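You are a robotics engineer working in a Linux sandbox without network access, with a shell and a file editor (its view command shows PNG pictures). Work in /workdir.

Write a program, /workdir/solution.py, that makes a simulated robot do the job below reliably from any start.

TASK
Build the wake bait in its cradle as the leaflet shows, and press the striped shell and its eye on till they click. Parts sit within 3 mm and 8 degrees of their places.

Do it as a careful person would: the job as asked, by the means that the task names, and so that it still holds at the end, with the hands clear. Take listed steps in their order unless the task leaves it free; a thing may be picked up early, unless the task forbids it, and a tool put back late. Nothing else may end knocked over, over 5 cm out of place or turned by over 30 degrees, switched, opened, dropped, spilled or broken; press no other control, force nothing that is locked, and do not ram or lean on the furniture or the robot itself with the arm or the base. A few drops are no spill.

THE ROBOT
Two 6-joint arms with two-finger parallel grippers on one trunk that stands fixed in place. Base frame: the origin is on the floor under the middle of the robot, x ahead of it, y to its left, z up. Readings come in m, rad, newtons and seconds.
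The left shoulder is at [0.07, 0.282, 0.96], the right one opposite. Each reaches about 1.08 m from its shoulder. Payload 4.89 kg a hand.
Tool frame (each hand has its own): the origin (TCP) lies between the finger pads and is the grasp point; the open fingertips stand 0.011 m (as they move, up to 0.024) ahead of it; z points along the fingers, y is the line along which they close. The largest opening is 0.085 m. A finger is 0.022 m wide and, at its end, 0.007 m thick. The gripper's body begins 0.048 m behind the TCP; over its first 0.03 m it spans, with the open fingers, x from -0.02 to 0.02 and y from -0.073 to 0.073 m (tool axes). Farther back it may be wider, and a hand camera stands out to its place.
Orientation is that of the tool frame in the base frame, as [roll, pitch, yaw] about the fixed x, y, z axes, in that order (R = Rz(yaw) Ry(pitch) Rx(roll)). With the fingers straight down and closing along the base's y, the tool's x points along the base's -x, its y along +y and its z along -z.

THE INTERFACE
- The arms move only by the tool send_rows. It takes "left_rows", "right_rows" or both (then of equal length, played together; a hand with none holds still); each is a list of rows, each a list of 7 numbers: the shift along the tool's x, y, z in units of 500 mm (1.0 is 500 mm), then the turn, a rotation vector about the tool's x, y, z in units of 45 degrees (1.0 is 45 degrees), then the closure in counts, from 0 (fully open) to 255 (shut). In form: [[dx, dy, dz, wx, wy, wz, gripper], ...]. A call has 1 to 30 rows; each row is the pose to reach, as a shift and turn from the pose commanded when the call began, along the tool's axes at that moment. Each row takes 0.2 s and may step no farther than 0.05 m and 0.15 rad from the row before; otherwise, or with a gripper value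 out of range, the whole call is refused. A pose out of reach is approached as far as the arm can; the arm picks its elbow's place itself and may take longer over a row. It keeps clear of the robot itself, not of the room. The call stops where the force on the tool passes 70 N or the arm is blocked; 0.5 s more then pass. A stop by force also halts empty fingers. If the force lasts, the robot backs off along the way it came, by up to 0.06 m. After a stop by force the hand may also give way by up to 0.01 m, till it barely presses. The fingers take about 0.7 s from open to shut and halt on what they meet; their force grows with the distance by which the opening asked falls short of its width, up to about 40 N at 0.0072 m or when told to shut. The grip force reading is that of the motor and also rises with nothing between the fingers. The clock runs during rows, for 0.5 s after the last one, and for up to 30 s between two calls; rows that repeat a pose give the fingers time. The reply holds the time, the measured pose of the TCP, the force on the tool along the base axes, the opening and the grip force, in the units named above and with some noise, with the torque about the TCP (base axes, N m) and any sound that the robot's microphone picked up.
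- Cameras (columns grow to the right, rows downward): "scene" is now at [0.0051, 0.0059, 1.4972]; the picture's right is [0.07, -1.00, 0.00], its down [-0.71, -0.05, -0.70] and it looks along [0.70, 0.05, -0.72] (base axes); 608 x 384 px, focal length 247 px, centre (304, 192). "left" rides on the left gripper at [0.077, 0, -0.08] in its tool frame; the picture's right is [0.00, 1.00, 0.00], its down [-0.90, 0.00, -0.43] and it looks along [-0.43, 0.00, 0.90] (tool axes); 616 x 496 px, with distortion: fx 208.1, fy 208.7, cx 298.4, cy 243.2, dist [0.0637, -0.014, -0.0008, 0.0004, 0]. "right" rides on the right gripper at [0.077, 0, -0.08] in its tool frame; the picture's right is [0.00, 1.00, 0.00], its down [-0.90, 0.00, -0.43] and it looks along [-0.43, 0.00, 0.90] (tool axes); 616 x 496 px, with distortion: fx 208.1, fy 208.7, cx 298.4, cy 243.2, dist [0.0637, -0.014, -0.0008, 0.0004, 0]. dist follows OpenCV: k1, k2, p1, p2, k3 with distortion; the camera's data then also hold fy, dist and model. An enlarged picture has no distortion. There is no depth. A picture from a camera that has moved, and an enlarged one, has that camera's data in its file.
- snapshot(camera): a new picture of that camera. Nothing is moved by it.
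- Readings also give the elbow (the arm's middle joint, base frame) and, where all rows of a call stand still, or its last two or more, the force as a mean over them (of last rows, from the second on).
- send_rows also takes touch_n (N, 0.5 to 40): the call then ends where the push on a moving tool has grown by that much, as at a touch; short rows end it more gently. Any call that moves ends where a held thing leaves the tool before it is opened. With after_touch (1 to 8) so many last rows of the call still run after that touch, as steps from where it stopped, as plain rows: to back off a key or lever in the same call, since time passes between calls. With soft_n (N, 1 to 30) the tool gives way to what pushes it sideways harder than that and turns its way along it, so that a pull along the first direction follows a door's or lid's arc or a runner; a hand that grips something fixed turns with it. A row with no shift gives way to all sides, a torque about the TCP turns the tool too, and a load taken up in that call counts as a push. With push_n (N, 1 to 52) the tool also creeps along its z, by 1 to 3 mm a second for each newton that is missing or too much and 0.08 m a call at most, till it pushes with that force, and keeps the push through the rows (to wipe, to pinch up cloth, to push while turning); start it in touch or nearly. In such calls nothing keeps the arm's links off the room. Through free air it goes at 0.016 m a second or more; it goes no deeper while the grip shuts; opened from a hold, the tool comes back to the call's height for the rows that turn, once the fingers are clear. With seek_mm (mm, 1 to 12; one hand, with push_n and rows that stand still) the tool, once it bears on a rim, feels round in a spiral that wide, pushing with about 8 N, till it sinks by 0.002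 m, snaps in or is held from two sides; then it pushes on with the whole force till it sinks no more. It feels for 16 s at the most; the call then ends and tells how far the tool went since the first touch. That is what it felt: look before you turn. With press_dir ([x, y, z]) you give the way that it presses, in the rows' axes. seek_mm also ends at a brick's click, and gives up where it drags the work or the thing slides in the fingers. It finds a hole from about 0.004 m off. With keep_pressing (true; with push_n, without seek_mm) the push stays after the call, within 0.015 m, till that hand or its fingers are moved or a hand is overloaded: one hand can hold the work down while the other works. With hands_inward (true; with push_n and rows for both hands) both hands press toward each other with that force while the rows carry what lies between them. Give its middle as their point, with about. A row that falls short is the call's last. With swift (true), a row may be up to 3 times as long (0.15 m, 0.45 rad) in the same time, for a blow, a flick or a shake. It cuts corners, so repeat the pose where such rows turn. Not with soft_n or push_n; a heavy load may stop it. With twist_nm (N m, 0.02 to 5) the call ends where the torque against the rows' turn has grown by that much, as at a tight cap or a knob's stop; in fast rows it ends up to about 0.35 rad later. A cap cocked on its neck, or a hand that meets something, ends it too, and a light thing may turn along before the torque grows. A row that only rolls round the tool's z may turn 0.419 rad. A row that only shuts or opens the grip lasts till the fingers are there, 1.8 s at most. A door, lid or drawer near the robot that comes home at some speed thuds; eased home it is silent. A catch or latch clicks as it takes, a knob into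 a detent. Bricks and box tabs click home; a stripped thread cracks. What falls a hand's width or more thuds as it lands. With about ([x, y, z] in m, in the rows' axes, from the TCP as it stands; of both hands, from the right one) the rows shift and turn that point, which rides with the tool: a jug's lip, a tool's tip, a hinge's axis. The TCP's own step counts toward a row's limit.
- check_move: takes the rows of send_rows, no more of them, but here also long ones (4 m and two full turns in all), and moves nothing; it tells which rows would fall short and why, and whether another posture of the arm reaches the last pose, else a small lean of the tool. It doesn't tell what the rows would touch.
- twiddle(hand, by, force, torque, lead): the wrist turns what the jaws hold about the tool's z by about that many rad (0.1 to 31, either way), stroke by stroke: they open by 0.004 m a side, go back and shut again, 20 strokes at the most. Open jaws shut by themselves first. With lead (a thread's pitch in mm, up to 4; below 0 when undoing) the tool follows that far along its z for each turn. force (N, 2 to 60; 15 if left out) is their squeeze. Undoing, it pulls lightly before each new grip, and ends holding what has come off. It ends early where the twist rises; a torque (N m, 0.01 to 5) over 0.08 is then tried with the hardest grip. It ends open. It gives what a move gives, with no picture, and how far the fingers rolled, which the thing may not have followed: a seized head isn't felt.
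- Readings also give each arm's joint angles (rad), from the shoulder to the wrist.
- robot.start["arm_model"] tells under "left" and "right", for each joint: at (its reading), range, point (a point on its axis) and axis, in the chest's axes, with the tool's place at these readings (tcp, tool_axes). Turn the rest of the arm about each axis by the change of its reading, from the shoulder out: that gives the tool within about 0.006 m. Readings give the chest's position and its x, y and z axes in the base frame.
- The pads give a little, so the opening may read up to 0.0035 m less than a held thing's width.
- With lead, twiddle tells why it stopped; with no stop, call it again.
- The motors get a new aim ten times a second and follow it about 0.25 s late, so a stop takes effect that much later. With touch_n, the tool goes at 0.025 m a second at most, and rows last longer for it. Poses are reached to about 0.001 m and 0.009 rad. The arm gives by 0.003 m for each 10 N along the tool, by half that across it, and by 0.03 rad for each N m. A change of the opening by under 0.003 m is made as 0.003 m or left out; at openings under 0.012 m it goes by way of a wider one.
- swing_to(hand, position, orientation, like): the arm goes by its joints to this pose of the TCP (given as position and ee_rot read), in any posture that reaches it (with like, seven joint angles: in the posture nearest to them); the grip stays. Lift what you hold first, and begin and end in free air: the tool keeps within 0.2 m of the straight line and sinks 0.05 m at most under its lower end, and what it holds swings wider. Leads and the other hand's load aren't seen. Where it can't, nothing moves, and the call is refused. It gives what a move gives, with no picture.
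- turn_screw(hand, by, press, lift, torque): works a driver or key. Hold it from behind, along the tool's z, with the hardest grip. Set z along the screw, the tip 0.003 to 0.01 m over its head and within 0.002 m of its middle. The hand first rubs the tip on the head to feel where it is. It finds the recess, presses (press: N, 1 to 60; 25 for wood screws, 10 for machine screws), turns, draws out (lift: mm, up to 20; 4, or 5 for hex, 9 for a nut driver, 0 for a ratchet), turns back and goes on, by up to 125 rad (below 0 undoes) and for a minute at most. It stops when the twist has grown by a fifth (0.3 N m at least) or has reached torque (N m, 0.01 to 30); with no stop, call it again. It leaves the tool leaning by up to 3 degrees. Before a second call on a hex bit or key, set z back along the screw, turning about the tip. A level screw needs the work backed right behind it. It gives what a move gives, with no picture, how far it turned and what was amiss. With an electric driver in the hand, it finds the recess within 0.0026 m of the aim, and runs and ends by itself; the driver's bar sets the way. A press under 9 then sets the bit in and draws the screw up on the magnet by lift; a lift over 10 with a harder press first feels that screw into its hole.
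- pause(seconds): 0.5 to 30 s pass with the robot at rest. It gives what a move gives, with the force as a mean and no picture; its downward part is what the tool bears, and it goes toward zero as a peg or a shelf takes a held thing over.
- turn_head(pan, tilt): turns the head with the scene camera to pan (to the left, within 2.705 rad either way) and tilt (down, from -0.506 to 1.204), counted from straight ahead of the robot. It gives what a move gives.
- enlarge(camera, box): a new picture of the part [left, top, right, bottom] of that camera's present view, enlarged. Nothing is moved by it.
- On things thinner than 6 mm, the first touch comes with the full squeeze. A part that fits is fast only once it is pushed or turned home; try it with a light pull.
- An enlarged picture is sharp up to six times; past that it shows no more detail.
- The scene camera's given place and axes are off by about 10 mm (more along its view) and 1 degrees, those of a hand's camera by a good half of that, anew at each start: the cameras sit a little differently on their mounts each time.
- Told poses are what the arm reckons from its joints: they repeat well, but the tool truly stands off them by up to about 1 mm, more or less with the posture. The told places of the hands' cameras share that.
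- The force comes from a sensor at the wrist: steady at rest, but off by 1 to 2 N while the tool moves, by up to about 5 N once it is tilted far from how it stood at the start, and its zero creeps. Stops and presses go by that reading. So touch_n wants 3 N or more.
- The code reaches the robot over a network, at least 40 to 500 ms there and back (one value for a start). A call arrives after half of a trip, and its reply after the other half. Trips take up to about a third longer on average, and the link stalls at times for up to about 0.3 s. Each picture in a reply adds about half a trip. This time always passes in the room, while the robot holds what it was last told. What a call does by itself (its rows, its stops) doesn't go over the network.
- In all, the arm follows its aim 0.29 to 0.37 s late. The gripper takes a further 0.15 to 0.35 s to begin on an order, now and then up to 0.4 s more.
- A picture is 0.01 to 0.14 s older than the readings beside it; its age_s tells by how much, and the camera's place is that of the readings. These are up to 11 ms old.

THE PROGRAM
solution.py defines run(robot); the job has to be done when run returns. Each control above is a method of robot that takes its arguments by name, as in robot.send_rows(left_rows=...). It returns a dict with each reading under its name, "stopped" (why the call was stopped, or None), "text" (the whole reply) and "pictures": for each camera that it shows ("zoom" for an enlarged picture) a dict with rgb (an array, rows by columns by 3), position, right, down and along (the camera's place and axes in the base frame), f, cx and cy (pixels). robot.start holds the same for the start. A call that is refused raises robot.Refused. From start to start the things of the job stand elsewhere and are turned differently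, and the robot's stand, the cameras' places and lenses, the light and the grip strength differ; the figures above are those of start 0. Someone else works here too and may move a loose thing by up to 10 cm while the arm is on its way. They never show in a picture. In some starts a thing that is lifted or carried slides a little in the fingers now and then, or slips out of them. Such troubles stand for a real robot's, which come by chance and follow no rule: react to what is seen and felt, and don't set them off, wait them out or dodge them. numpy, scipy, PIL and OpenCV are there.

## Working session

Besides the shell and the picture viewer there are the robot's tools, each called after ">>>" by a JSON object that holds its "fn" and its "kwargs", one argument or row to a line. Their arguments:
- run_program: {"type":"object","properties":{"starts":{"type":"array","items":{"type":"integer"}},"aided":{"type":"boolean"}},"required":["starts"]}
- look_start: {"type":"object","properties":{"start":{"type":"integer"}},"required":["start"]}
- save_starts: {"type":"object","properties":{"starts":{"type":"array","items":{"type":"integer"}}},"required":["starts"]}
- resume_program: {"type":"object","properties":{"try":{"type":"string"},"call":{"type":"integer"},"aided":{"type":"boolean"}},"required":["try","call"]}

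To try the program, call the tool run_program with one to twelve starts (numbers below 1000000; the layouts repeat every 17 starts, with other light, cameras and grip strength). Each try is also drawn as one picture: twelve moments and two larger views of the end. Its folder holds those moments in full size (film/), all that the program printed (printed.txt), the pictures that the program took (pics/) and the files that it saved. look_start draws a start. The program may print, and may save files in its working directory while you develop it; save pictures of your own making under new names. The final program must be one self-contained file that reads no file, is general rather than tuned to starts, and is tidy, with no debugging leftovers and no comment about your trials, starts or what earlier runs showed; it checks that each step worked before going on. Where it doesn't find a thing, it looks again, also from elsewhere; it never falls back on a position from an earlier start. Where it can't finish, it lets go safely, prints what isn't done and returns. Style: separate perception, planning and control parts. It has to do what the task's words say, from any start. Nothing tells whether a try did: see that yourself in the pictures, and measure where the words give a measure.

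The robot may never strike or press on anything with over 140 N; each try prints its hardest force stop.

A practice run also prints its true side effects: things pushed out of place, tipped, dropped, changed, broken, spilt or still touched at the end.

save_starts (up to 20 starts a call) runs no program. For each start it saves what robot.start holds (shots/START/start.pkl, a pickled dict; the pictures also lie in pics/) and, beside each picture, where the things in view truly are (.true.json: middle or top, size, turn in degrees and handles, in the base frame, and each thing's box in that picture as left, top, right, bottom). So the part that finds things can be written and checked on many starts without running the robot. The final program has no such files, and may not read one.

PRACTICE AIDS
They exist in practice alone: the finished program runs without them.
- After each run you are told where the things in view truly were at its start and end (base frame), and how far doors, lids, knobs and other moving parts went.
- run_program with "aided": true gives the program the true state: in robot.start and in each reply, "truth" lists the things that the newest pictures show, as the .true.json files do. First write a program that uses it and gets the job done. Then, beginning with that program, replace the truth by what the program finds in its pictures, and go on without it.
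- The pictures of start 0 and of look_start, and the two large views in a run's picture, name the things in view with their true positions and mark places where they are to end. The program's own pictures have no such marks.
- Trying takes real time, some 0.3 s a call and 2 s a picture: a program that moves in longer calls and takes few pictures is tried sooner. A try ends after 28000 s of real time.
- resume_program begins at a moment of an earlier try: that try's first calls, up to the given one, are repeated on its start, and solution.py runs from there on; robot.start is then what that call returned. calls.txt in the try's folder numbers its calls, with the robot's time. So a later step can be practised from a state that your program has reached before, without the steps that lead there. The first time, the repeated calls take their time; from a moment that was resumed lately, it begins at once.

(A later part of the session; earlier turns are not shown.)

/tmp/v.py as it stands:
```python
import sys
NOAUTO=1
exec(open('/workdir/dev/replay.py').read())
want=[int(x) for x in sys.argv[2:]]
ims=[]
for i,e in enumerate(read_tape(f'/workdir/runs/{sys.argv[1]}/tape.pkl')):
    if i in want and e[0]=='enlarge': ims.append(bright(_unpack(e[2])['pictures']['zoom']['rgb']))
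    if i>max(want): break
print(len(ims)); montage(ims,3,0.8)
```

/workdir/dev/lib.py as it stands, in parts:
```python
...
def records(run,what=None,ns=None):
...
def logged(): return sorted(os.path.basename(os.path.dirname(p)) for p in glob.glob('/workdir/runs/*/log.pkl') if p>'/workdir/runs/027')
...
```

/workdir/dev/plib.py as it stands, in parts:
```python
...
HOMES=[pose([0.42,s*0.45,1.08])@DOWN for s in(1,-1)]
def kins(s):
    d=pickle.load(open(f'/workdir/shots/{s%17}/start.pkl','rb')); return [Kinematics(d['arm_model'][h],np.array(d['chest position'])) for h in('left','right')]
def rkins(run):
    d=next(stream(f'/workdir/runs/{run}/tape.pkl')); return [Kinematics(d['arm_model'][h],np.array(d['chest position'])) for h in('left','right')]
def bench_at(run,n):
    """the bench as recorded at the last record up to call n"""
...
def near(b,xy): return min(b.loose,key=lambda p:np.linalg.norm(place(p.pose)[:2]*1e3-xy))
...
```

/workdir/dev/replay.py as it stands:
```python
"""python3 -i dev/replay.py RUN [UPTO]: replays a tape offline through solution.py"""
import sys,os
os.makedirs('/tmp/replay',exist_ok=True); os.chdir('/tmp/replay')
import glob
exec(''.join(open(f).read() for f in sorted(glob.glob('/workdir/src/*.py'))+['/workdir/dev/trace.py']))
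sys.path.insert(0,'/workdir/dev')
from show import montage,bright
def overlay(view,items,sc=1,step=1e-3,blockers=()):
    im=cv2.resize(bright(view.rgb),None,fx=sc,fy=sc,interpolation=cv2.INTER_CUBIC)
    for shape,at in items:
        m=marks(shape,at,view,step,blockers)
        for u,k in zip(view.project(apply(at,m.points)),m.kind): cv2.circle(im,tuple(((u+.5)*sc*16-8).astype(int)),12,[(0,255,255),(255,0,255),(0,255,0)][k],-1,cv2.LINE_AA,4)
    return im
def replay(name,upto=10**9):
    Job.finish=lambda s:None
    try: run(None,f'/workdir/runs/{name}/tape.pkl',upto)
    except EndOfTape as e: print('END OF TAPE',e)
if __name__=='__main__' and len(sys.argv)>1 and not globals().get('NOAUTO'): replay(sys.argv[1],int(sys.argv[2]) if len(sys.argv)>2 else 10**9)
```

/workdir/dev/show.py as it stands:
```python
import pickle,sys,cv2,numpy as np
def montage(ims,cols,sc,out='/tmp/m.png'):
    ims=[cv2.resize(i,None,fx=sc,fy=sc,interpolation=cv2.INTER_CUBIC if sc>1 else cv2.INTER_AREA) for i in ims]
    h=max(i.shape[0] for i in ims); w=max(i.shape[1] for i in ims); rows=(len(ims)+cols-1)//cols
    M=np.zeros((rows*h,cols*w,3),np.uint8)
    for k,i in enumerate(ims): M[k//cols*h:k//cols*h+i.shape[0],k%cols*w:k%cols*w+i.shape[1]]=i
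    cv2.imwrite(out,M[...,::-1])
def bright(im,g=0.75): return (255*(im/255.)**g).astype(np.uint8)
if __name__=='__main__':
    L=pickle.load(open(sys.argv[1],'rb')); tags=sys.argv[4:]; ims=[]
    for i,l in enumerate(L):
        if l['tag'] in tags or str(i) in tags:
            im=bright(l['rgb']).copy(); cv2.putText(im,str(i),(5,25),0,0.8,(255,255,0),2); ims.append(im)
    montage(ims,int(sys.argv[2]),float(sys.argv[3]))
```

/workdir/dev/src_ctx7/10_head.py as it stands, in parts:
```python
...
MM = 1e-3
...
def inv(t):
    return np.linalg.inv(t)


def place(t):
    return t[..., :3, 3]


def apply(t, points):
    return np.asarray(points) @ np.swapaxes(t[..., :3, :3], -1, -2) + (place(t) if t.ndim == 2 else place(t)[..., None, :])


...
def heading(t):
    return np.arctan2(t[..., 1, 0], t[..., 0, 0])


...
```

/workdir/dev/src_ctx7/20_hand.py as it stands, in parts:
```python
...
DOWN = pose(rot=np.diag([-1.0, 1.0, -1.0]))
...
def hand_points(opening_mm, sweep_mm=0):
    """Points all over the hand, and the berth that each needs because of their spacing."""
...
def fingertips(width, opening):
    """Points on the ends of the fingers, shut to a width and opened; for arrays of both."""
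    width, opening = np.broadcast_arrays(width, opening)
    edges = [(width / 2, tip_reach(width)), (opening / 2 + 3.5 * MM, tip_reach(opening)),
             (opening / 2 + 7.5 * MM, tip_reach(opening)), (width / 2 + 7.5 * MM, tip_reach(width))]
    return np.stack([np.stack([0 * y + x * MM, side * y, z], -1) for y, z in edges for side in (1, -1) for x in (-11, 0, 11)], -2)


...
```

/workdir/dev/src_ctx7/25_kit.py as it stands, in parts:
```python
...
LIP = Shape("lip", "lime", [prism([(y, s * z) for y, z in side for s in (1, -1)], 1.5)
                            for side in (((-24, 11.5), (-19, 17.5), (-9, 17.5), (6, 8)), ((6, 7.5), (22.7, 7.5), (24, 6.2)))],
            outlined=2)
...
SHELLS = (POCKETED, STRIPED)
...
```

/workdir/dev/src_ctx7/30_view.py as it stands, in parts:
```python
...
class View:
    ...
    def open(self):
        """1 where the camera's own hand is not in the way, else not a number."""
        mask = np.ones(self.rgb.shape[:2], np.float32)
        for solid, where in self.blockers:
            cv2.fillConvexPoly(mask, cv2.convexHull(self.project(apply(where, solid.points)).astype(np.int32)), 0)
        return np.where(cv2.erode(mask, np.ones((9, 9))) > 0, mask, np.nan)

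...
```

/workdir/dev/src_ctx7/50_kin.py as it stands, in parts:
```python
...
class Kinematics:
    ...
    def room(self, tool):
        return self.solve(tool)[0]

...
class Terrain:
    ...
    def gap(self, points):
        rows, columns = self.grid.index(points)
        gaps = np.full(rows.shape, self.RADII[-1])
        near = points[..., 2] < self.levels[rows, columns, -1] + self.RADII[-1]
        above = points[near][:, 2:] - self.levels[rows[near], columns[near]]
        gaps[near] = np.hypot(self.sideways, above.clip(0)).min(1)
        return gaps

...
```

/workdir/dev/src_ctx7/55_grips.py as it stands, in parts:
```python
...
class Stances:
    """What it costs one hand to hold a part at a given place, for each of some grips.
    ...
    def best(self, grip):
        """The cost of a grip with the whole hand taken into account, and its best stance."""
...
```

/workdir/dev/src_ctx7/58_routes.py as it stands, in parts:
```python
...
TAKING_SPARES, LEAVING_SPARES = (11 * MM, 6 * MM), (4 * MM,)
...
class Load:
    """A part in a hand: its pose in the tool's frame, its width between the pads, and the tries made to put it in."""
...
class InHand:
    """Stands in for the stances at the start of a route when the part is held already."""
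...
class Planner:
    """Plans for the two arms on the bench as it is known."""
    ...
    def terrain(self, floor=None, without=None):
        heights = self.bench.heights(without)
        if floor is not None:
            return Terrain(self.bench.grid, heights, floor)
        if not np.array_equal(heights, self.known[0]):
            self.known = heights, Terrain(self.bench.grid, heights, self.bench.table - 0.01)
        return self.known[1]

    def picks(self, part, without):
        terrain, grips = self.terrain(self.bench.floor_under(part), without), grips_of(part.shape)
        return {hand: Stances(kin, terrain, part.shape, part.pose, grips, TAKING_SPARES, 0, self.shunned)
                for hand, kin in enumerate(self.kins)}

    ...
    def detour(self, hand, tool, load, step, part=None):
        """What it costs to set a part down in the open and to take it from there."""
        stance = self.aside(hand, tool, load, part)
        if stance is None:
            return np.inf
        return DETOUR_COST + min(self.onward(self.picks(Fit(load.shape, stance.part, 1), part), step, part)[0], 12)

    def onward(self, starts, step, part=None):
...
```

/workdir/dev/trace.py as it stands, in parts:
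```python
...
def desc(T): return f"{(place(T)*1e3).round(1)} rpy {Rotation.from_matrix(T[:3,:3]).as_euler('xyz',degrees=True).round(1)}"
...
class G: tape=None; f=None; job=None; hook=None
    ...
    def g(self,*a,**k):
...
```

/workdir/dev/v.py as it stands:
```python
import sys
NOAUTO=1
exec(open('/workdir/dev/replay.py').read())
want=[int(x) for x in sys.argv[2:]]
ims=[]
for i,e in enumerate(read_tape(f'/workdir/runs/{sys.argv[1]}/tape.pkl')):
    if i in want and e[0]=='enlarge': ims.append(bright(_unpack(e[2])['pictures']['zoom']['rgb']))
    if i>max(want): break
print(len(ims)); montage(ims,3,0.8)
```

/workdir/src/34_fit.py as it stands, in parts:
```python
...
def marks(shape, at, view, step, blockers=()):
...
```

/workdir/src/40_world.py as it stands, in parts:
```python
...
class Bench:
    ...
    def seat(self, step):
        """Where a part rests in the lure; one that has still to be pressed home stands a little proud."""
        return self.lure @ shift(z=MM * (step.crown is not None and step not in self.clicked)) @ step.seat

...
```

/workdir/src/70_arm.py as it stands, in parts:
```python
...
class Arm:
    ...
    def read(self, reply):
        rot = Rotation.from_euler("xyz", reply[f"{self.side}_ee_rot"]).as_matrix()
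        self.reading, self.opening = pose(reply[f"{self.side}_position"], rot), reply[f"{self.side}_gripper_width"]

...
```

```bash
cd /workdir; sed -n 344,397p runs/028_start3/trace.txt | cut -c1-200; grep -n -v "hints\|large" runs/028_start8/trace.txt | sed -n '/ 272 /,/ 400 /p' | cut -c1-190 | head -70
```

```text
[1426  1091]    plan from_bench hanger@[ 801. -138.  754.] (3.97 route[L pick(lean 8/0 yaw 89 w2 o13) HANDOVER])
[1426  1091]    plan from_bench hanger@[ 825. -270.  745.] (inf None)
[1426  1091] pick left hanger@[ 801. -138.  754.] (lean 8/0 yaw 89 w2 o13)
[1429  1091]    jaws 12.6 -> 12.8
[1430  1091]    fit approach hanger 0.99 moved [-1.83  0.81  0.1 ] TRUE e2.2 t90
[1433  1091]    jaws -3.5 -> 2.0
[1435  1092]    in hand hanger 0.98 [23.5  0.1 25.3] rpy [-89.7  11.7 179.9] change [0.04 0.09 0.22] [-0.3 -1.7 -0.1] TRUE e1.7 t91
[1435  1092]    plan from_hand 0 route[L HANDOVER]
[1435  1092] hand_over left route[L HANDOVER]
[1437  1093]    in hand hanger 0.97 [23.4  0.  25.6] rpy [ -90.1   12.  -180. ] change [-0.12 -0.06  0.24] [ 0.4 -0.2  0.2] TRUE e1.8 t132
[1438  1093]    jaws 20.0 -> 20.0
[1442  1093]    fit hand_over hanger 0.95 moved [-1.4  0.7  0.3] rpy [ 0.7  0.  -0.1] TRUE e0.8 t132
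[1448  1093]    jaws 4.5 -> 9.9
[1449  1093]    jaws 11.6 -> 11.9
[1451  1093]    in hand hanger 0.99 [-6.3  0.2 26.1] rpy [  0.2   0.5 149.9] change [-0.34  0.19 -0.15] [-0.5 -0.3 -0.1] TRUE e1.4 t132
[1451  1093]    plan from_hand 1 route[R put(lean 0/0 yaw -29 w10 o14)]
[1451  1093] insert right <front belly hanger> (lean 0/0 yaw -29 w10 o14)
[1456  1094]    in hand hanger 1.00 [-6.3  0.2 26.1] rpy [  0.3   0.4 149.8] change [ 0.03  0.02 -0.03] [ 0.   0.1 -0.1] TRUE e1.2 t179
[1457  1094]    fit refit_base pocketed shell 1.00 moved [ 0.3 -2.3  0.3] rpy [ 1.3  0.  -0.1] 
[1461  1094]    lower touch False F [1.0, -0.8, -0.5] part-seat [0.13 0.05 0.16]
[1462  1094]    jaws 14.0 -> 13.6
[1464  1094]    fit sits hanger 0.94 moved [ 0.2 -0.3 -0. ] rpy [ 0.1 -0.2  0.2] TRUE e0.4 t178
[1464  1094] BUILT front belly hanger
[1464  1095]    plan from_bench hanger@[ 705. -178.  754.] (4.30 route[L pick(lean -1/0 yaw -39 w2 o13) HANDOVER])
[1464  1095]    plan from_bench hanger@[ 825. -270.  745.] (inf None)
[1464  1095] pick left hanger@[ 705. -178.  754.] (lean -1/0 yaw -39 w2 o13)
[1467  1095]    jaws 12.6 -> 11.9
[1468  1095]    fit approach hanger 0.94 moved [-1.21  0.57  0.13] TRUE e1.1 t90
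[1471  1095]    jaws -3.5 -> 2.0
[1473  1095]    in hand hanger 0.73 [-18.5  -0.1  23.7] rpy [-90.6  12.3  -0.3] change [ 2.4  -0.07  2.23] [-0.5 12.3 -0.2] TRUE e2.9 t90
[1473  1096]    plan from_hand 0 route[L HANDOVER]
[1473  1096] hand_over left route[L HANDOVER]
[1475  1097]    in hand hanger 0.94 [-21.6  -0.1  21.1] rpy [-90.4  13.5  -0.5] change [-3.15 -0.06 -2.62] [ 0.1  1.2 -0.3] TRUE e2.6 t49
[1475  1097]    plan from_hand 0 route[L HANDOVER]
[1475  1097] hand_over left route[L HANDOVER]
[1477  1098]    in hand hanger 1.00 [-19.4  -0.2  23.3] rpy [-90.2  26.2  -0.4] change [ 2.26 -0.06  2.18] [ 0.3 12.7  0. ] TRUE e3.0 t49
[1477  1098]    plan from_hand 0 route[L HANDOVER]
[1477  1098] hand_over left route[L HANDOVER]
[1479  1098]    in hand hanger 1.00 [-19.5  -0.2  23.2] rpy [-90.3  26.6  -0.3] change [-0.14 -0.04 -0.11] [-0.1  0.4  0.2] TRUE e3.7 t131
[1480  1098]    jaws 20.0 -> 19.7
[1483  1098]    fit hand_over hanger 0.61 moved [0.2 0.8 0.5] rpy [-0.1  0.  -0. ] TRUE e4.5 t131
[1486  1098]    jaws 4.5 -> 9.9
[1487  1098]    jaws 11.6 -> 11.9
[1489  1099]    in hand hanger 0.80 [-8.1  0.1 26.7] rpy [-179.9    0.2 -162.1] change [-0.1   0.12  0.36] [-0.  -0.2  2.9] TRUE e5.0 t131
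[1489  1099]    plan from_hand 1 route[R put(lean 1/0 yaw 18 w10 o14)]
[1489  1099] insert right <rear belly hanger> (lean 1/0 yaw 18 w10 o14)
[1493  1099]    in hand hanger 0.69 [-8.   0.2 26.5] rpy [-179.7    0.2 -161.8] change [ 0.12  0.04 -0.13] [-0.2 -0.1  0.3] TRUE e3.8 t179
[1494  1099]    fit refit_base pocketed shell 0.97 moved [-0.3  0.1  0.2] rpy [ 1.3 -0.1  0.1] 
[1498  1099]    lower touch True F [1.0, -1.1, -0.7] part-seat [0.18 0.28 7.19]
[1502  1099]    lower touch False F [0.4, -0.3, 1.8] part-seat [0.15 0.37 0.09]
[1503  1099]    jaws 14.0 -> 13.9
[1505  1099]    fit sits hanger 0.50 moved [-0.7  0.1 -0.7] rpy [-0.6 -0.9  0. ] TRUE e4.9 t175
[1505  1099] BUILT rear belly hanger
[1505  1099]    plan from_bench hanger@[ 825. -270.  745.] (inf None)
123:[ 272   101]    fit confirm hanger 0.88 moved [-2.1 -0.5  0.5] rpy [-0.2 -0.2 -5. ] TRUE e1.1 t0
124:[ 272   102]    plan from_bench hanger@[888. 124. 758.] (0.27 route[L pick(lean 0/0 yaw -144 w10 o21) put(lean 0/-1 yaw 74 w10 o14)])
125:[ 272   102] pick left hanger@[888. 124. 758.] (lean 0/0 yaw -144 w10 o21)
126:[ 275   102]    jaws 21.0 -> 20.7
127:[ 276   102]    fit approach hanger 0.89 moved [-0.24 -0.44 -0.1 ] TRUE e1.4 t0
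128:[ 279   102]    jaws 4.5 -> 10.0
129:[ 281   102]    in hand hanger 0.93 [ 0.4 -0.2 26.9] rpy [-178.8    0.   -17.2] change [-0.   -0.22 -0.06] [ 1.1 -0.3 -2.2] TRUE e1.0 t1
130:[ 281   102]    plan from_hand 0 route[L put(lean 0/0 yaw 72 w10 o14)]
131:[ 281   102] insert left <tail hanger> (lean 0/0 yaw 72 w10 o14)
132:[ 284   102]    in hand hanger 0.95 [ 0.4 -0.2 27. ] rpy [-178.9    0.2  -15.6] change [-0.01 -0.    0.11] [-0.1  0.2  1.6] TRUE e1.1 t1
133:[ 285   102]    fit refit_base pocketed shell 0.69 moved [-1.2 -1.3  0. ] rpy [ 0.6 -0.  -0.1] 
134:[ 289   103]    lower touch False F [0.2, 0.0, 0.3] part-seat [ 0.41 -0.05 -0.82]
135:[ 290   103]    jaws 14.0 -> 13.6
136:[ 292   103]    fit sits hanger 0.89 moved [0.1 0.4 0.2] rpy [ 1.  -0.6 -0.8] TRUE e1.5 t2
137:[ 292   103] BUILT tail hanger
138:[ 292   103]    plan from_bench slug@[1011.  323.  758.] (0.80 route[L pick(lean 10/0 yaw 169 w11 o22) put(lean 9/0 yaw -75 w11 o15)])
139:[ 292   103] pick left slug@[1011.  323.  758.] (lean 10/0 yaw 169 w11 o22)
140:[ 292   104] !! pick Trouble there is no free way for the hand
141:[ 292   104] !! there is no free way for the hand
142:[ 292   104]    plan from_bench slug@[1011.  323.  758.] (0.92 route[L pick(lean -10/0 yaw -10 w11 o22) put(lean -9/0 yaw 104 w11 o15)])
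143:[ 292   104] pick left slug@[1011.  323.  758.] (lean -10/0 yaw -10 w11 o22)
144:[ 294   104]    jaws 22.0 -> 21.6
145:[ 295   104]    fit approach slug 0.84 moved [-0.01 -0.02 -0.09] TRUE e1.3 t0
146:[ 298   104]    jaws 5.4 -> 10.9
147:[ 300   104]    in hand slug 1.00 [-0.4 -0.2 25.8] rpy [ 179.4   -9.4 -180. ] change [-0.14 -0.23  0.09] [ 0.6 -0.6 -0.1] TRUE e0.8 t1
148:[ 300   105]    plan from_hand 0 route[L put(lean -9/0 yaw 104 w11 o15)]
149:[ 300   105] insert left <front slug> (lean -9/0 yaw 104 w11 o15)
150:[ 303   105]    in hand slug 0.88 [-0.4 -0.2 25.7] rpy [ 179.    -9.3 -180. ] change [ 0.02  0.04 -0.08] [ 0.4 -0.2 -0.1] TRUE e0.7 t1
151:[ 304   105]    fit refit_base pocketed shell 0.99 moved [0.  0.3 0.7] rpy [1.6 0.1 0.3] 
152:[ 308   105]    lower touch False F [0.1, -0.1, 0.2] part-seat [-0.36  0.14  2.22]
153:[ 309   105]    jaws 15.0 -> 14.8
154:[ 311   105]    fit sits slug 0.86 moved [-0.1  0.3 -0.8] rpy [-0.3  0.5  0.3] TRUE e1.3 t2
155:[ 311   105] BUILT front slug
156:[ 311   107]    plan from_bench slug@[837. 424. 745.] (8.41 route[L pick(lean 19/-7 yaw -96 w11 o22)])
157:[ 311   109]    plan from_bench slug@[799. 421. 746.] (5.81 route[L pick(lean 18/1 yaw -87 w11 o22)])
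158:[ 311   109] pick left slug@[799. 421. 746.] (lean 18/1 yaw -87 w11 o22)
159:[ 314   109]    jaws 22.0 -> 21.6
160:[ 315   109]    fit approach slug 0.77 moved [ 0.08  0.7  -0.14] TRUE e1.4 t90
161:[ 318   109]    jaws 5.4 -> 10.9
162:[ 320   109]    in hand slug 0.88 [-0.2  0.  23.9] rpy [-108.2    0.2   90.7] change [-0.63  0.04 -0.07] [-0.2  1.8  0.7] TRUE e1.0 t90
163:[ 320   110]    plan from_hand 0 route[L]
164:[ 320   110] set_down left
165:[ 323   111]    lower touch True F [1.2, -1.3, 1.2] part-seat [-98.68 114.06 -31.31]
166:[ 324   111]    jaws 17.0 -> 16.8
167:[ 325   111] find_again slug@[892. 221. 754.]
168:[ 332   111]    fit confirm slug 0.56 moved [ 0.3 -1.1  0.3] rpy [ 0.5 -4.2 -0.1] TRUE e1.0 t90
169:[ 332   112]    close [892. 221. 754.] slug 0.43/0.80=0.345 [890.6 220.9 754.3] rpy [90.  -0.2  0.4] TRUE e0.5 t90
170:[ 332   114]    plan from_bench slug@[837. 424. 745.] (8.41 route[L pick(lean 19/-7 yaw -96 w11 o22)])
171:[ 332   116]    plan from_bench slug@[891. 221. 754.] (3.78 route[L pick(lean 0/0 yaw -89 w11 o22) HANDOVER])
172:[ 332   116] pick left slug@[891. 221. 754.] (lean 0/0 yaw -89 w11 o22)
173:[ 335   116]    jaws 22.0 -> 21.6
174:[ 336   116]    fit approach slug 0.79 moved [-0.12 -0.4  -0.25] TRUE e0.7 t90
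175:[ 339   116]    jaws 5.4 -> 10.9
176:[ 341   117]    in hand slug 0.98 [11.8 -0.1 21.5] rpy [-89.6  -0.1  90. ] change [-0.42 -0.13  0.62] [0.1 0.4 0. ] TRUE e1.6 t90
177:[ 341   118]    plan from_hand 0 route[L HANDOVER]
178:[ 341   118] hand_over left route[L HANDOVER]
179:[ 344   119]    in hand slug 0.96 [11.7 -0.1 21.6] rpy [-89.9  -0.1  90. ] change [-0.08  0.04  0.08] [ 0.  -0.2 -0. ] TRUE e2.1 t131
180:[ 345   119]    jaws 21.0 -> 21.3
181:[ 349   119]    fit hand_over slug 0.49 moved [-0.8  0.3  0.2] rpy [-0.   0.2  0. ] TRUE e1.3 t131
182:[ 353   119]    jaws 5.4 -> 10.9
183:[ 354   119]    jaws 21.0 -> 20.7
184:[ 356   119]    in hand slug 0.96 [ 0.1 -0.2 26. ] rpy [  1.5   0.  -90. ] change [ 0.09 -0.25 -0.32] [ 0.  -1.5  0. ] TRUE e1.4 t131
185:[ 356   119]    plan from_hand 1 route[R put(lean 1/1 yaw -75 w11 o15)]
186:[ 356   119] insert right <middle slug> (lean 1/1 yaw -75 w11 o15)
187:[ 359   119]    in hand slug 0.96 [ 0.  -0.3 26.1] rpy [  1.7   0.1 -90. ] change [-0.09 -0.03  0.15] [ 0.  -0.2 -0. ] TRUE e1.5 t178
188:[ 360   120]    fit refit_base pocketed shell 0.98 moved [1.3 0.9 0.7] rpy [2.2 0.2 0.2] 
189:[ 367   120]    lower touch False F [-0.4, 0.2, 1.3] part-seat [-0.22 -0.02  0.73]
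190:[ 368   120]    jaws 15.0 -> 14.8
191:[ 370   120]    fit sits slug 0.86 moved [0.1 0.3 0.6] rpy [-0.2  0.2  0. ] TRUE e1.8 t178
192:[ 370   120] BUILT middle slug
```

```bash
cd /workdir; cat > /tmp/t3.py <<'EOF'
exec(open('/workdir/dev/plib.py').read())
run,n,xy='028_start3',1505,(825,-270)
b=bench_at(run,n); P=Planner(rkins(run),HOMES,b); p=near(b,xy)
S=P.picks(p,p)[1]; g=S.grips
for o in np.flatnonzero(np.isfinite(S.costs)&np.isin(g.widths[S.rows].round(4),(0.010,))):
    i=S.rows[o]; T=S.tools[o]; op=g.spans[i]+6*MM
    pts,be=hand_points(round(op/MM),6); gap=S.terrain.gap(apply(T,pts))-be; k=gap.argmin()
    print(g.widths[i],'lean %d/%d yaw %d'%(np.degrees(np.arcsin(T[2,0])),np.degrees(np.arcsin(T[2,1])),np.degrees(heading(T@DOWN))),'cost %.2f %.2f'%(g.costs[i],S.costs[o]),(place(inv(T)@p.pose)*1e3).round(1),'gap %.1f'%(gap[k]*1e3),(pts[k]*1e3).round(),(apply(T,pts[k])*1e3).round())
EOF
python3 /tmp/t3.py; python3 dev/v.py 028_start0 404 415 427 429 431; cp /tmp/m.png /tmp/m1.png
```

```text
0.01 lean 0/-13 yaw 104 cost 2.05 1.06 [ 0.   0.  24.3] gap -5.0 [ 20.  25. -57.] [ 788. -300.  818.]
0.01 lean 0/-13 yaw 104 cost 2.64 1.06 [ 3.   0.  24.3] gap -5.0 [ 20.  37. -57.] [ 775. -300.  815.]
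0.01 lean 0/-13 yaw 104 cost 2.64 1.06 [-3.   0.  24.3] gap -5.0 [ 20.  12. -57.] [ 800. -300.  821.]
0.01 lean 0/1 yaw 104 cost 3.01 0.09 [14.   0.  22.3] gap 0.0 [-11.   5.  20.] [ 814. -247.  747.]
0.01 lean 0/1 yaw 104 cost 1.81 0.26 [14.   0.  21.3] gap 0.0 [-11.   5.  20.] [ 814. -247.  746.]
0.01 lean 0/1 yaw 104 cost 3.01 0.09 [-14.    0.   22.3] gap -5.0 [ 10.  25. -46.] [ 808. -299.  814.]
0.01 lean 0/1 yaw 104 cost 1.81 0.24 [-14.    0.   21.3] gap -5.0 [ 10.  25. -46.] [ 808. -299.  813.]
0.01 lean 0/-1 yaw -75 cost 3.01 0.09 [14.   0.  22.3] gap -5.0 [-20. -62. -46.] [ 774. -317.  815.]
0.01 lean 0/-1 yaw -75 cost 1.81 0.24 [14.   0.  21.3] gap -5.0 [-20. -62. -57.] [ 775. -317.  825.]
0.01 lean 0/-1 yaw -75 cost 3.01 0.09 [-14.    0.   22.3] gap 0.0 [-4. 16. 20.] [ 837. -256.  746.]
0.01 lean 0/-1 yaw -75 cost 1.81 0.26 [-14.    0.   21.3] gap 0.0 [-4. 16. 20.] [ 837. -256.  745.]
0.01 lean 0/13 yaw -75 cost 2.05 1.06 [-0.   0.  24.3] gap -5.0 [-20. -62. -68.] [ 750. -309.  820.]
0.01 lean 0/13 yaw -75 cost 2.64 1.06 [ 3.   0.  24.3] gap -5.0 [-20. -62. -68.] [ 751. -312.  820.]
0.01 lean 0/13 yaw -75 cost 2.64 1.06 [-3.   0.  24.3] gap -5.0 [-20. -62. -68.] [ 749. -306.  820.]
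0.01 lean 10/1 yaw 104 cost 2.90 0.20 [-14.   -0.   21.3] gap -5.0 [ 20.  50. -46.] [ 784. -302.  818.]
0.01 lean 10/1 yaw 104 cost 1.81 0.53 [-14.   -0.   20.3] gap -5.0 [ 20.  37. -46.] [ 796. -300.  817.]
0.01 lean 9/-1 yaw -76 cost 2.90 0.20 [-14.    0.   21.3] gap -5.0 [-20. -62. -57.] [ 771. -303.  823.]
0.01 lean 9/-1 yaw -76 cost 1.81 0.53 [-14.    0.   20.3] gap -5.0 [-20. -62. -57.] [ 771. -303.  822.]
0.01 lean -9/1 yaw 103 cost 2.90 0.25 [14.   0.  21.3] gap -5.0 [ 20.  50. -57.] [ 783. -300.  822.]
0.01 lean -9/1 yaw 103 cost 1.81 0.59 [14.   0.  20.3] gap -5.0 [ 20.  50. -57.] [ 783. -300.  821.]
0.01 lean -10/-1 yaw -75 cost 2.90 0.26 [14.   0.  21.3] gap -5.0 [-20. -62. -46.] [ 772. -305.  819.]
0.01 lean -10/-1 yaw -75 cost 1.81 0.59 [14.   0.  20.3] gap -5.0 [-20. -62. -46.] [ 772. -306.  818.]
0.01 lean 0/1 yaw 104 cost 3.01 0.09 [14.   0.  22.3] gap 0.0 [-11.   5.  20.] [ 814. -247.  747.]
0.01 lean 0/1 yaw 104 cost 1.81 0.26 [14.   0.  21.3] gap 0.0 [-11.   5.  20.] [ 814. -247.  746.]
0.01 lean 0/1 yaw 104 cost 3.01 0.09 [-14.    0.   22.3] gap -5.0 [ 10.  25. -46.] [ 808. -299.  814.]
0.01 lean 0/1 yaw 104 cost 1.81 0.24 [-14.    0.   21.3] gap -5.0 [ 10.  25. -46.] [ 808. -299.  813.]
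0.01 lean 0/-13 yaw 104 cost 2.05 1.06 [ 0.   0.  24.3] gap -5.0 [ 20.  25. -57.] [ 788. -300.  818.]
0.01 lean 0/-13 yaw 104 cost 2.64 1.06 [ 3.   0.  24.3] gap -5.0 [ 20.  37. -57.] [ 775. -300.  815.]
0.01 lean 0/-13 yaw 104 cost 2.64 1.06 [-3.   0.  24.3] gap -5.0 [ 20.  12. -57.] [ 800. -300.  821.]
0.01 lean 0/13 yaw -75 cost 2.05 1.06 [ 0.   0.  24.3] gap -5.0 [-20. -62. -68.] [ 750. -309.  820.]
0.01 lean 0/13 yaw -75 cost 2.64 1.06 [ 3.   0.  24.3] gap -5.0 [-20. -62. -68.] [ 751. -312.  820.]
0.01 lean 0/13 yaw -75 cost 2.64 1.06 [-3.   0.  24.3] gap -5.0 [-20. -62. -68.] [ 749. -306.  820.]
0.01 lean 0/-1 yaw -75 cost 3.01 0.09 [14.   0.  22.3] gap -5.0 [-20. -62. -46.] [ 774. -317.  815.]
0.01 lean 0/-1 yaw -75 cost 1.81 0.24 [14.   0.  21.3] gap -5.0 [-20. -62. -57.] [ 775. -317.  825.]
0.01 lean 0/-1 yaw -75 cost 3.01 0.09 [-14.    0.   22.3] gap 0.0 [-4. 16. 20.] [ 837. -256.  746.]
0.01 lean 0/-1 yaw -75 cost 1.81 0.26 [-14.    0.   21.3] gap 0.0 [-4. 16. 20.] [ 837. -256.  745.]
2
```

View /tmp/m.png

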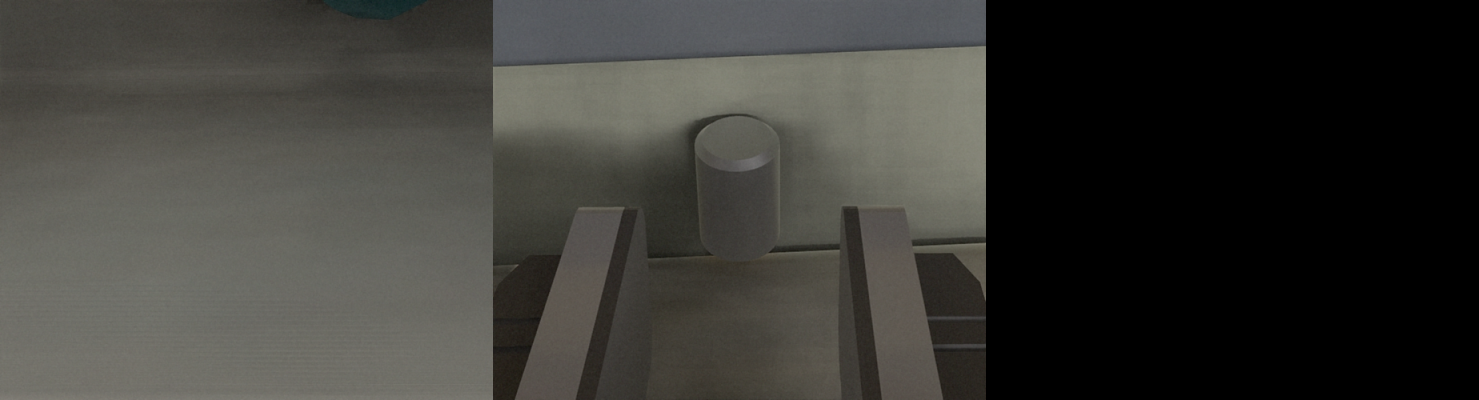

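```bash
cd /workdir; grep -n -B12 -A3 "401    79\] set_down" runs/028_start5/trace.txt | cut -c1-200; grep -h "lip" runs/02[678]_start*/trace.txt | grep "plan from\|in hand" | cut -c1-170 | head -40; cat > /tmp/t4.py <<'EOF'
exec(open('/workdir/dev/plib.py').read())
run='028_start5'
b=bench_at(run,401); P=Planner(rkins(run),HOMES,b); r=next(records(run,('in_hand',),(401,))); tool=r['views'][0].tool
st=STEP['diving lip']
for held in (inv(tool)@r['at'],inv(tool)@r['pose']):
    load=Load(LIP,held,3*MM); S=Stances(P.kins[1],P.terrain(b.lure[2,3]),LIP,b.seat(st),InHand(load).grips,LEAVING_SPARES)
    print(desc(held),S.costs,S.bounds,S.best(0)[0],P.onward({1:InHand(load)},st)[0],P.detour(1,tool,load,st))
    pts,be=hand_points(7,4)
    for T in S.tools:
        gap=S.terrain.gap(apply(T,pts))-be; k=gap.argmin(); print('  gap %.1f'%(gap[k]*1e3),(pts[k]*1e3).round(),(apply(inv(b.lure)@T,pts[k])*1e3).round(1),'room',P.kins[1].room(T), 'tips',apply(inv(b.lure)@T,fingertips(.003,.007))[:,2].min())
EOF
python3 /tmp/t4.py
```

```text
210-[ 386    78]    fit refit_base pocketed shell 0.97 moved [0.4 1.2 0.2] rpy [ 2.4 -0.1 -0. ] 
211-[ 390    78]    lower touch False F [-0.4, -0.3, 0.5] part-seat [0.11 0.09 4.  ]
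212-[ 391    78]    jaws 18.0 -> 18.3
213-[ 393    78]    fit sits ball 0.97 moved [-0.2 -0.1 -0.6] rpy [0. 0. 0.] TRUE e2.1 t12
214-[ 393    78] BUILT rear ball
215-[ 393    78]    plan from_bench lip@[ 780. -171.  768.] (0.25 route[R pick(lean 0/0 yaw 0 w3 o14) put(lean -2/0 yaw 0 w3 o7)])
216-[ 393    78] pick right lip@[ 780. -171.  768.] (lean 0/0 yaw 0 w3 o14)
217-[ 395    78]    jaws 14.0 -> 14.4
218-[ 396    79]    fit approach lip 0.95 moved [ 1.24 -0.83  0.09] TRUE e1.8 t0
219-[ 399    79]    jaws -2.1 -> 3.3
220-[ 401    79]    in hand lip 0.94 [-11.8  -0.4  26.3] rpy [-179.9   -0.7  -90.7] change [-0.15 -0.4  -0.13] [-0.7 -0.1 -0.7] TRUE e1.7 t1
221-[ 401    79]    plan from_hand 1 route[R]
222:[ 401    79] set_down right
223-[ 402    79]    STOPPED stopped in row 14 (right hand): the held thing left the tool; the commanded pose is now the measured one
224-[ 402    79] !! set_down Slip a part slipped out of the right hand
225-[ 402    79] write_off right
[ 532   128]    plan from_bench lip@[ 731. -220.  769.] (0.32 route[L pick(lean 4/0 yaw -179 w3 o14) put(lean 2/0 yaw -179 w3 o7)])
[ 541   129]    in hand lip 1.00 [11.2  0.1 27.7] rpy [178.4  -0.4  89.8] change [0.6  0.05 0.65] [ 0.4 -1.6 -0.2] w 0.0
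[ 543   129]    in hand lip 0.96 [11.6  0.  27. ] rpy [179.   -0.3  89.9] change [ 0.45 -0.01 -0.63] [-0.1  0.6  0.1] w 0.0
[ 361    61]    plan from_bench lip@[ 729. -170.  773.] (0.20 route[L pick(lean 0/0 yaw 0 w3 o14) put(lean -2/0 yaw 0 w3 o7)])
[ 369    61]    in hand lip 0.94 [-10.8   0.1  27.2] rpy [-179.3   -1.2  -90. ] change [0.6  0.14 0.46] [-1.2 -0.7 -0. ] TRUE e3.7 t1
[ 371    62]    in hand lip 0.96 [-10.6   0.1  27.4] rpy [-179.5   -1.2  -90.1] change [ 0.25 -0.01  0.18] [-0.1  0.3 -0. ] TRUE e3.4 t1
[ 375    61]    plan from_bench lip@[ 780. -221.  768.] (0.17 route[R pick(lean 0/0 yaw 0 w3 o14) put(lean -1/0 yaw 0 w3 o7)])
[ 384    61]    in hand lip 1.00 [-10.7   0.1  26.9] rpy [179.1  -0.2 -90.3] change [0.01 0.09 0.  ] [-0.2  0.9 -0.3] TRUE e1.1 t1
[ 386    61]    in hand lip 1.00 [-10.4   0.1  27.2] rpy [178.7  -0.2 -90.4] change [0.36 0.04 0.31] [ 0.   0.4 -0.1] TRUE e1.5 t2
[ 543   171]    plan from_bench lip@[ 729. -219.  768.] (0.19 route[R pick(lean 0/-1 yaw 0 w3 o14) put(lean -1/0 yaw 91 w3 o7)])
[ 552   172]    in hand lip 0.97 [-11.    0.3  26.6] rpy [179.8  -0.4 -90. ] change [-0.18  0.33 -0.13] [-0.4  0.2 -0. ] TRUE e0.9 t0
[ 554   173]    in hand lip 0.92 [-11.    0.3  26.6] rpy [179.7  -0.3 -89.8] change [-0.01 -0.08 -0.02] [0.1 0.  0.2] TRUE e1.3 t0
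[ 581   200]    plan from_bench lip@[ 780. -170.  768.] (0.25 route[R pick(lean 0/0 yaw 0 w3 o14) put(lean -2/0 yaw 0 w3 o7)])
[ 590   201]    in hand lip 1.00 [-11.   -0.4  27.1] rpy [-177.8   -0.2  -90.6] change [ 0.25 -0.41  0.19] [-0.2 -2.2 -0.6] TRUE e1.9 t1
[ 592   201]    in hand lip 1.00 [-10.9  -0.5  27.1] rpy [-177.1   -0.1  -90.5] change [ 0.01 -0.04  0.01] [ 0.  -0.7  0. ] TRUE e2.2 t1
[ 393    78]    plan from_bench lip@[ 780. -171.  768.] (0.25 route[R pick(lean 0/0 yaw 0 w3 o14) put(lean -2/0 yaw 0 w3 o7)])
[ 401    79]    in hand lip 0.94 [-11.8  -0.4  26.3] rpy [-179.9   -0.7  -90.7] change [-0.15 -0.4  -0.13] [-0.7 -0.1 -0.7] TRUE e1.7 t1
[ 450    99]    plan from_bench lip@[ 859. -146.  750.] (inf None)
[ 461   101]    plan from_bench lip@[ 860. -145.  750.] (inf None)
[ 517   125]    plan from_bench lip@[ 860. -145.  751.] (inf None)
[ 573   153]    plan from_bench lip@[ 860. -145.  750.] (inf None)
[ 584   155]    plan from_bench lip@[ 860. -145.  750.] (inf None)
[ 640   182]    plan from_bench lip@[ 860. -145.  750.] (inf None)
[ 651   183]    plan from_bench lip@[ 860. -145.  750.] (inf None)
[ 661   185]    plan from_bench lip@[ 860. -145.  750.] (inf None)
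[ 717   209]    plan from_bench lip@[ 860. -145.  751.] (inf None)
[ 728   210]    plan from_bench lip@[ 860. -145.  750.] (inf None)
[ 784   236]    plan from_bench lip@[ 860. -145.  750.] (inf None)
[ 839   263]    plan from_bench lip@[ 860. -145.  751.] (inf None)
[ 850   265]    plan from_bench lip@[ 860. -145.  750.] (inf None)
[ 860   267]    plan from_bench lip@[ 860. -145.  750.] (inf None)
[ 915   294]    plan from_bench lip@[ 860. -146.  750.] (inf None)
[ 418   110]    plan from_bench lip@[ 729. -219.  768.] (0.16 route[R pick(lean 0/0 yaw 0 w3 o14) put(lean -1/0 yaw 0 w3 o7)])
[ 427   111]    in hand lip 0.94 [-10.9  -0.2  27.1] rpy [-178.1   -0.5  -90.7] change [ 0.16 -0.18  0.1 ] [-0.5 -1.9 -0.7] TRUE e1.1 t1
[ 429   111]    in hand lip 0.94 [-10.9  -0.2  27.1] rpy [-178.3   -0.5  -90.7] change [-0.   -0.04 -0.01] [-0.   0.2 -0. ] TRUE e1.2 t0
[ 498   143]    plan from_bench lip@[ 781. -121.  768.] (0.12 route[L pick(lean 0/0 yaw 0 w3 o14) put(lean -1/0 yaw 0 w3 o7)])
[ 507   144]    in hand lip 0.95 [-10.5  -0.1  27.4] rpy [179.3  -0.1 -90.1] change [ 0.33 -0.15  0.27] [-0.1  0.7 -0.1] TRUE e1.2 t0
[ 509   144]    in hand lip 0.96 [-10.5  -0.2  27.5] rpy [178.5  -0.1 -89.9] change [ 0.03 -0.02  0.02] [-0.   0.8  0.2] TRUE e1.4 t3
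[-11.6  -0.   26.4] rpy [180.   0. -90.] [0.5] [0.5] 0.5016258269082319 0.5016258269082319 1.7408907762301888
  gap 15.5 [-11.  -8.  20.] [-55.2 -32.1   7. ] room 0.04841671262287017 tips 0.0031611370039042602
[-11.8  -0.4  26.3] rpy [-179.9   -0.7  -90.7] [inf] [inf] inf 2.7406894128479227 1.7723558854706902
  gap 15.5 [-11.  -8.  20.] [-55.6 -32.4   6.9] room 0.045893429899196536 tips 0.002903477958447656
```

```bash
cd /workdir; cp -r src dev/src_ctx8; cat dev/ed.py; cat > /tmp/t5.py <<'EOF'
exec(open('/workdir/dev/lib.py').read())
rows=collections.defaultdict(list)
for run in logged():
    for r in records(run,('in_hand','sits','approach','hand_over')):
        n=sum(len(marks(r['shape'],r['pose'],v,0.7e-3).points) for v in r['views'])
        if r['shape'] in SHELLS: continue
        rows[r['what'],r['shape'].name,len(r['views'])].append((n,round(r['support'],2),run[2:],r['n']))
for k,v in sorted(rows.items()):
    print(k,len(v),'fewest',sorted(v)[:4],'\n      weakest',sorted(v,key=lambda x:x[1])[:5])
EOF
python3 /tmp/t5.py
```

```text
def sub(path, old, new, count=1):
    path='/workdir/'+path if not path.startswith('/') else path
    s=open(path).read(); assert old in s, (path, old); open(path,'w').write(s.replace(old,new,count))
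def between(path, start, end, new):
    path='/workdir/'+path
    s=open(path).read(); i=s.index(start); j=s.index(end,i+len(start)) if end else len(s); open(path,'w').write(s[:i]+new+s[j:])
('approach', 'ball', 1) 23 fewest [(78, 0.7, '8_start4', 563), (78, 0.78, '8_start8', 482), (78, 0.8, '7_start10', 342), (78, 0.87, '8_start5', 339)] 
      weakest [(78, 0.7, '8_start4', 563), (82, 0.76, '8_start0', 508), (79, 0.78, '7_start10', 302), (78, 0.78, '8_start8', 482), (78, 0.8, '7_start10', 342)]
('approach', 'eye', 1) 7 fewest [(109, 1.0, '8_start4', 673), (113, 1.0, '7_start2', 452), (113, 1.0, '8_start8', 633), (114, 1.0, '7_start10', 648)] 
      weakest [(126, 0.99, '7_start10', 440), (114, 1.0, '7_start10', 648), (113, 1.0, '7_start2', 452), (114, 1.0, '8_start0', 610), (109, 1.0, '8_start4', 673)]
('approach', 'hanger', 1) 48 fewest [(111, 0.94, '8_start3', 1468), (113, 0.86, '8_start3', 1363), (114, 0.95, '8_start3', 562), (116, 0.93, '8_start3', 196)] 
      weakest [(201, 0.75, '7_start2', 204), (113, 0.86, '8_start3', 1363), (201, 0.87, '8_start4', 306), (201, 0.87, '8_start4', 327), (201, 0.88, '7_start10', 165)]
('approach', 'lip', 1) 22 fewest [(0, 0.0, '8_start5', 454), (0, 0.0, '8_start5', 577), (0, 0.0, '8_start5', 644), (0, 0.0, '8_start5', 654)] 
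      weakest [(0, 0.0, '8_start5', 454), (0, 0.0, '8_start5', 577), (0, 0.0, '8_start5', 644), (0, 0.0, '8_start5', 654), (0, 0.0, '8_start5', 721)]
('approach', 'slug', 1) 35 fewest [(135, 0.23, '8_start8', 374), (135, 0.64, '7_start10', 264), (135, 0.71, '8_start4', 366), (135, 0.77, '8_start5', 300)] 
      weakest [(136, 0.04, '8_start0', 404), (135, 0.23, '8_start8', 374), (137, 0.4, '7_start4', 801), (138, 0.43, '7_start4', 344), (138, 0.44, '7_start4', 422)]
('hand_over', 'eye', 1) 1 fewest [(114, 0.94, '7_start10', 452)] 
      weakest [(114, 0.94, '7_start10', 452)]
('hand_over', 'hanger', 1) 3 fewest [(175, 0.95, '8_start3', 1442), (185, 0.61, '8_start3', 1483), (201, 0.87, '8_start7', 254)] 
      weakest [(185, 0.61, '8_start3', 1483), (201, 0.87, '8_start7', 254), (175, 0.95, '8_start3', 1442)]
('hand_over', 'slug', 1) 5 fewest [(135, 0.2, '7_start4', 435), (135, 0.49, '8_start8', 349), (135, 0.57, '8_start0', 448), (135, 0.87, '8_start7', 329)] 
      weakest [(135, 0.2, '7_start4', 435), (135, 0.49, '8_start8', 349), (135, 0.57, '8_start0', 448), (135, 0.87, '8_start7', 329), (135, 0.9, '8_start8', 418)]
('in_hand', 'ball', 1) 45 fewest [(56, 0.99, '8_start8', 447), (56, 1.0, '8_start8', 487), (57, 0.81, '7_start10', 350), (57, 0.84, '7_start10', 347)] 
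      weakest [(63, 0.79, '8_start4', 571), (66, 0.8, '8_start4', 532), (57, 0.81, '7_start10', 350), (66, 0.83, '8_start4', 530), (65, 0.83, '8_start5', 361)]
('in_hand', 'eye', 1) 18 fewest [(28, 0.92, '7_start10', 445), (32, 0.79, '7_start10', 447), (80, 0.99, '8_start8', 641), (81, 0.99, '8_start8', 638)] 
      weakest [(82, 0.7, '7_start10', 459), (82, 0.73, '7_start10', 465), (82, 0.73, '7_start10', 520), (82, 0.76, '7_start10', 580), (32, 0.79, '7_start10', 447)]
('in_hand', 'hanger', 1) 90 fewest [(0, 0.0, '8_start3', 201), (0, 0.0, '8_start3', 390), (0, 0.0, '8_start3', 567), (0, 0.0, '8_start3', 779)] 
      weakest [(0, 0.0, '8_start3', 201), (0, 0.0, '8_start3', 390), (0, 0.0, '8_start3', 567), (0, 0.0, '8_start3', 779), (0, 0.0, '8_start3', 855)]
('in_hand', 'lip', 1) 13 fewest [(43, 1.0, '7_start2', 384), (43, 1.0, '7_start2', 386), (46, 0.94, '8_start5', 401), (63, 1.0, '8_start4', 590)] 
      weakest [(73, 0.92, '8_start0', 554), (66, 0.94, '7_start10', 369), (46, 0.94, '8_start5', 401), (78, 0.94, '8_start7', 427), (74, 0.94, '8_start7', 429)]
('in_hand', 'slug', 1) 68 fewest [(15, 0.6, '7_start4', 442), (25, 0.36, '7_start4', 431), (25, 0.86, '7_start4', 429), (26, 0.71, '7_start4', 427)] 
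      weakest [(28, 0.14, '7_start4', 349), (99, 0.2, '7_start4', 688), (86, 0.3, '7_start4', 808), (25, 0.36, '7_start4', 431), (97, 0.51, '7_start4', 685)]
('sits', 'ball', 1) 21 fewest [(75, 0.97, '8_start5', 393), (77, 1.0, '8_start8', 458), (78, 0.64, '7_start10', 361), (78, 0.72, '8_start8', 498)] 
      weakest [(78, 0.64, '7_start10', 361), (78, 0.72, '8_start8', 498), (82, 0.87, '8_start0', 526), (79, 0.93, '8_start7', 394), (80, 0.94, '8_start7', 374)]
('sits', 'ball', 3) 18 fewest [(224, 0.64, '8_start4', 608), (224, 0.72, '8_start7', 452), (224, 0.74, '8_start8', 531), (224, 0.82, '7_start10', 389)] 
      weakest [(228, 0.58, '7_start2', 401), (226, 0.59, '7_start2', 401), (226, 0.61, '7_start2', 401), (224, 0.64, '8_start4', 608), (230, 0.68, '8_start4', 608)]
('sits', 'eye', 1) 6 fewest [(109, 1.0, '8_start4', 689), (113, 0.98, '8_start8', 650), (113, 1.0, '7_start2', 480), (114, 1.0, '7_start10', 663)] 
      weakest [(113, 0.98, '8_start8', 650), (114, 1.0, '7_start10', 663), (113, 1.0, '7_start2', 480), (114, 1.0, '8_start0', 629), (109, 1.0, '8_start4', 689)]
('sits', 'hanger', 1) 35 fewest [(124, 0.71, '7_start4', 260), (128, 1.0, '8_start4', 362), (131, 0.94, '8_start3', 1464), (167, 0.99, '8_start0', 186)] 
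      weakest [(175, 0.5, '8_start3', 1505), (124, 0.71, '7_start4', 260), (201, 0.71, '8_start5', 223), (201, 0.73, '8_start7', 237), (201, 0.74, '7_start4', 242)]
('sits', 'hanger', 3) 24 fewest [(198, 0.8, '7_start2', 401), (199, 0.89, '8_start4', 608), (546, 0.85, '7_start2', 401), (552, 0.91, '8_start4', 608)] 
      weakest [(582, 0.79, '7_start10', 389), (584, 0.79, '7_start10', 389), (601, 0.79, '7_start2', 401), (583, 0.79, '8_start7', 452), (582, 0.79, '8_start8', 531)]
('sits', 'lip', 1) 6 fewest [(153, 0.93, '8_start4', 601), (168, 0.97, '7_start2', 394), (197, 0.95, '8_start0', 562), (200, 0.95, '8_start8', 524)] 
      weakest [(201, 0.91, '7_start10', 382), (153, 0.93, '8_start4', 601), (197, 0.95, '8_start0', 562), (201, 0.95, '8_start7', 445), (200, 0.95, '8_start8', 524)]
('sits', 'lip', 3) 6 fewest [(433, 0.89, '8_start7', 452), (608, 0.95, '8_start0', 569), (642, 0.87, '7_start2', 401), (642, 0.88, '8_start8', 531)] 
      weakest [(642, 0.87, '7_start2', 401), (642, 0.88, '8_start8', 531), (642, 0.89, '7_start10', 389), (433, 0.89, '8_start7', 452), (643, 0.92, '8_start4', 608)]
('sits', 'slug', 1) 23 fewest [(135, 0.7, '8_start7', 295), (135, 0.72, '8_start7', 315), (135, 0.73, '8_start4', 382), (135, 0.74, '8_start5', 317)] 
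      weakest [(135, 0.7, '8_start7', 295), (135, 0.72, '8_start7', 315), (135, 0.73, '8_start4', 382), (135, 0.74, '8_start5', 317), (135, 0.75, '7_start4', 418)]
('sits', 'slug', 3) 18 fewest [(405, 0.74, '7_start2', 401), (405, 0.78, '8_start4', 608), (405, 0.79, '8_start7', 452), (405, 0.79, '8_start8', 531)] 
      weakest [(405, 0.74, '7_start2', 401), (405, 0.78, '8_start4', 608), (405, 0.79, '8_start7', 452), (405, 0.79, '8_start8', 531), (405, 0.8, '7_start2', 401)]
```

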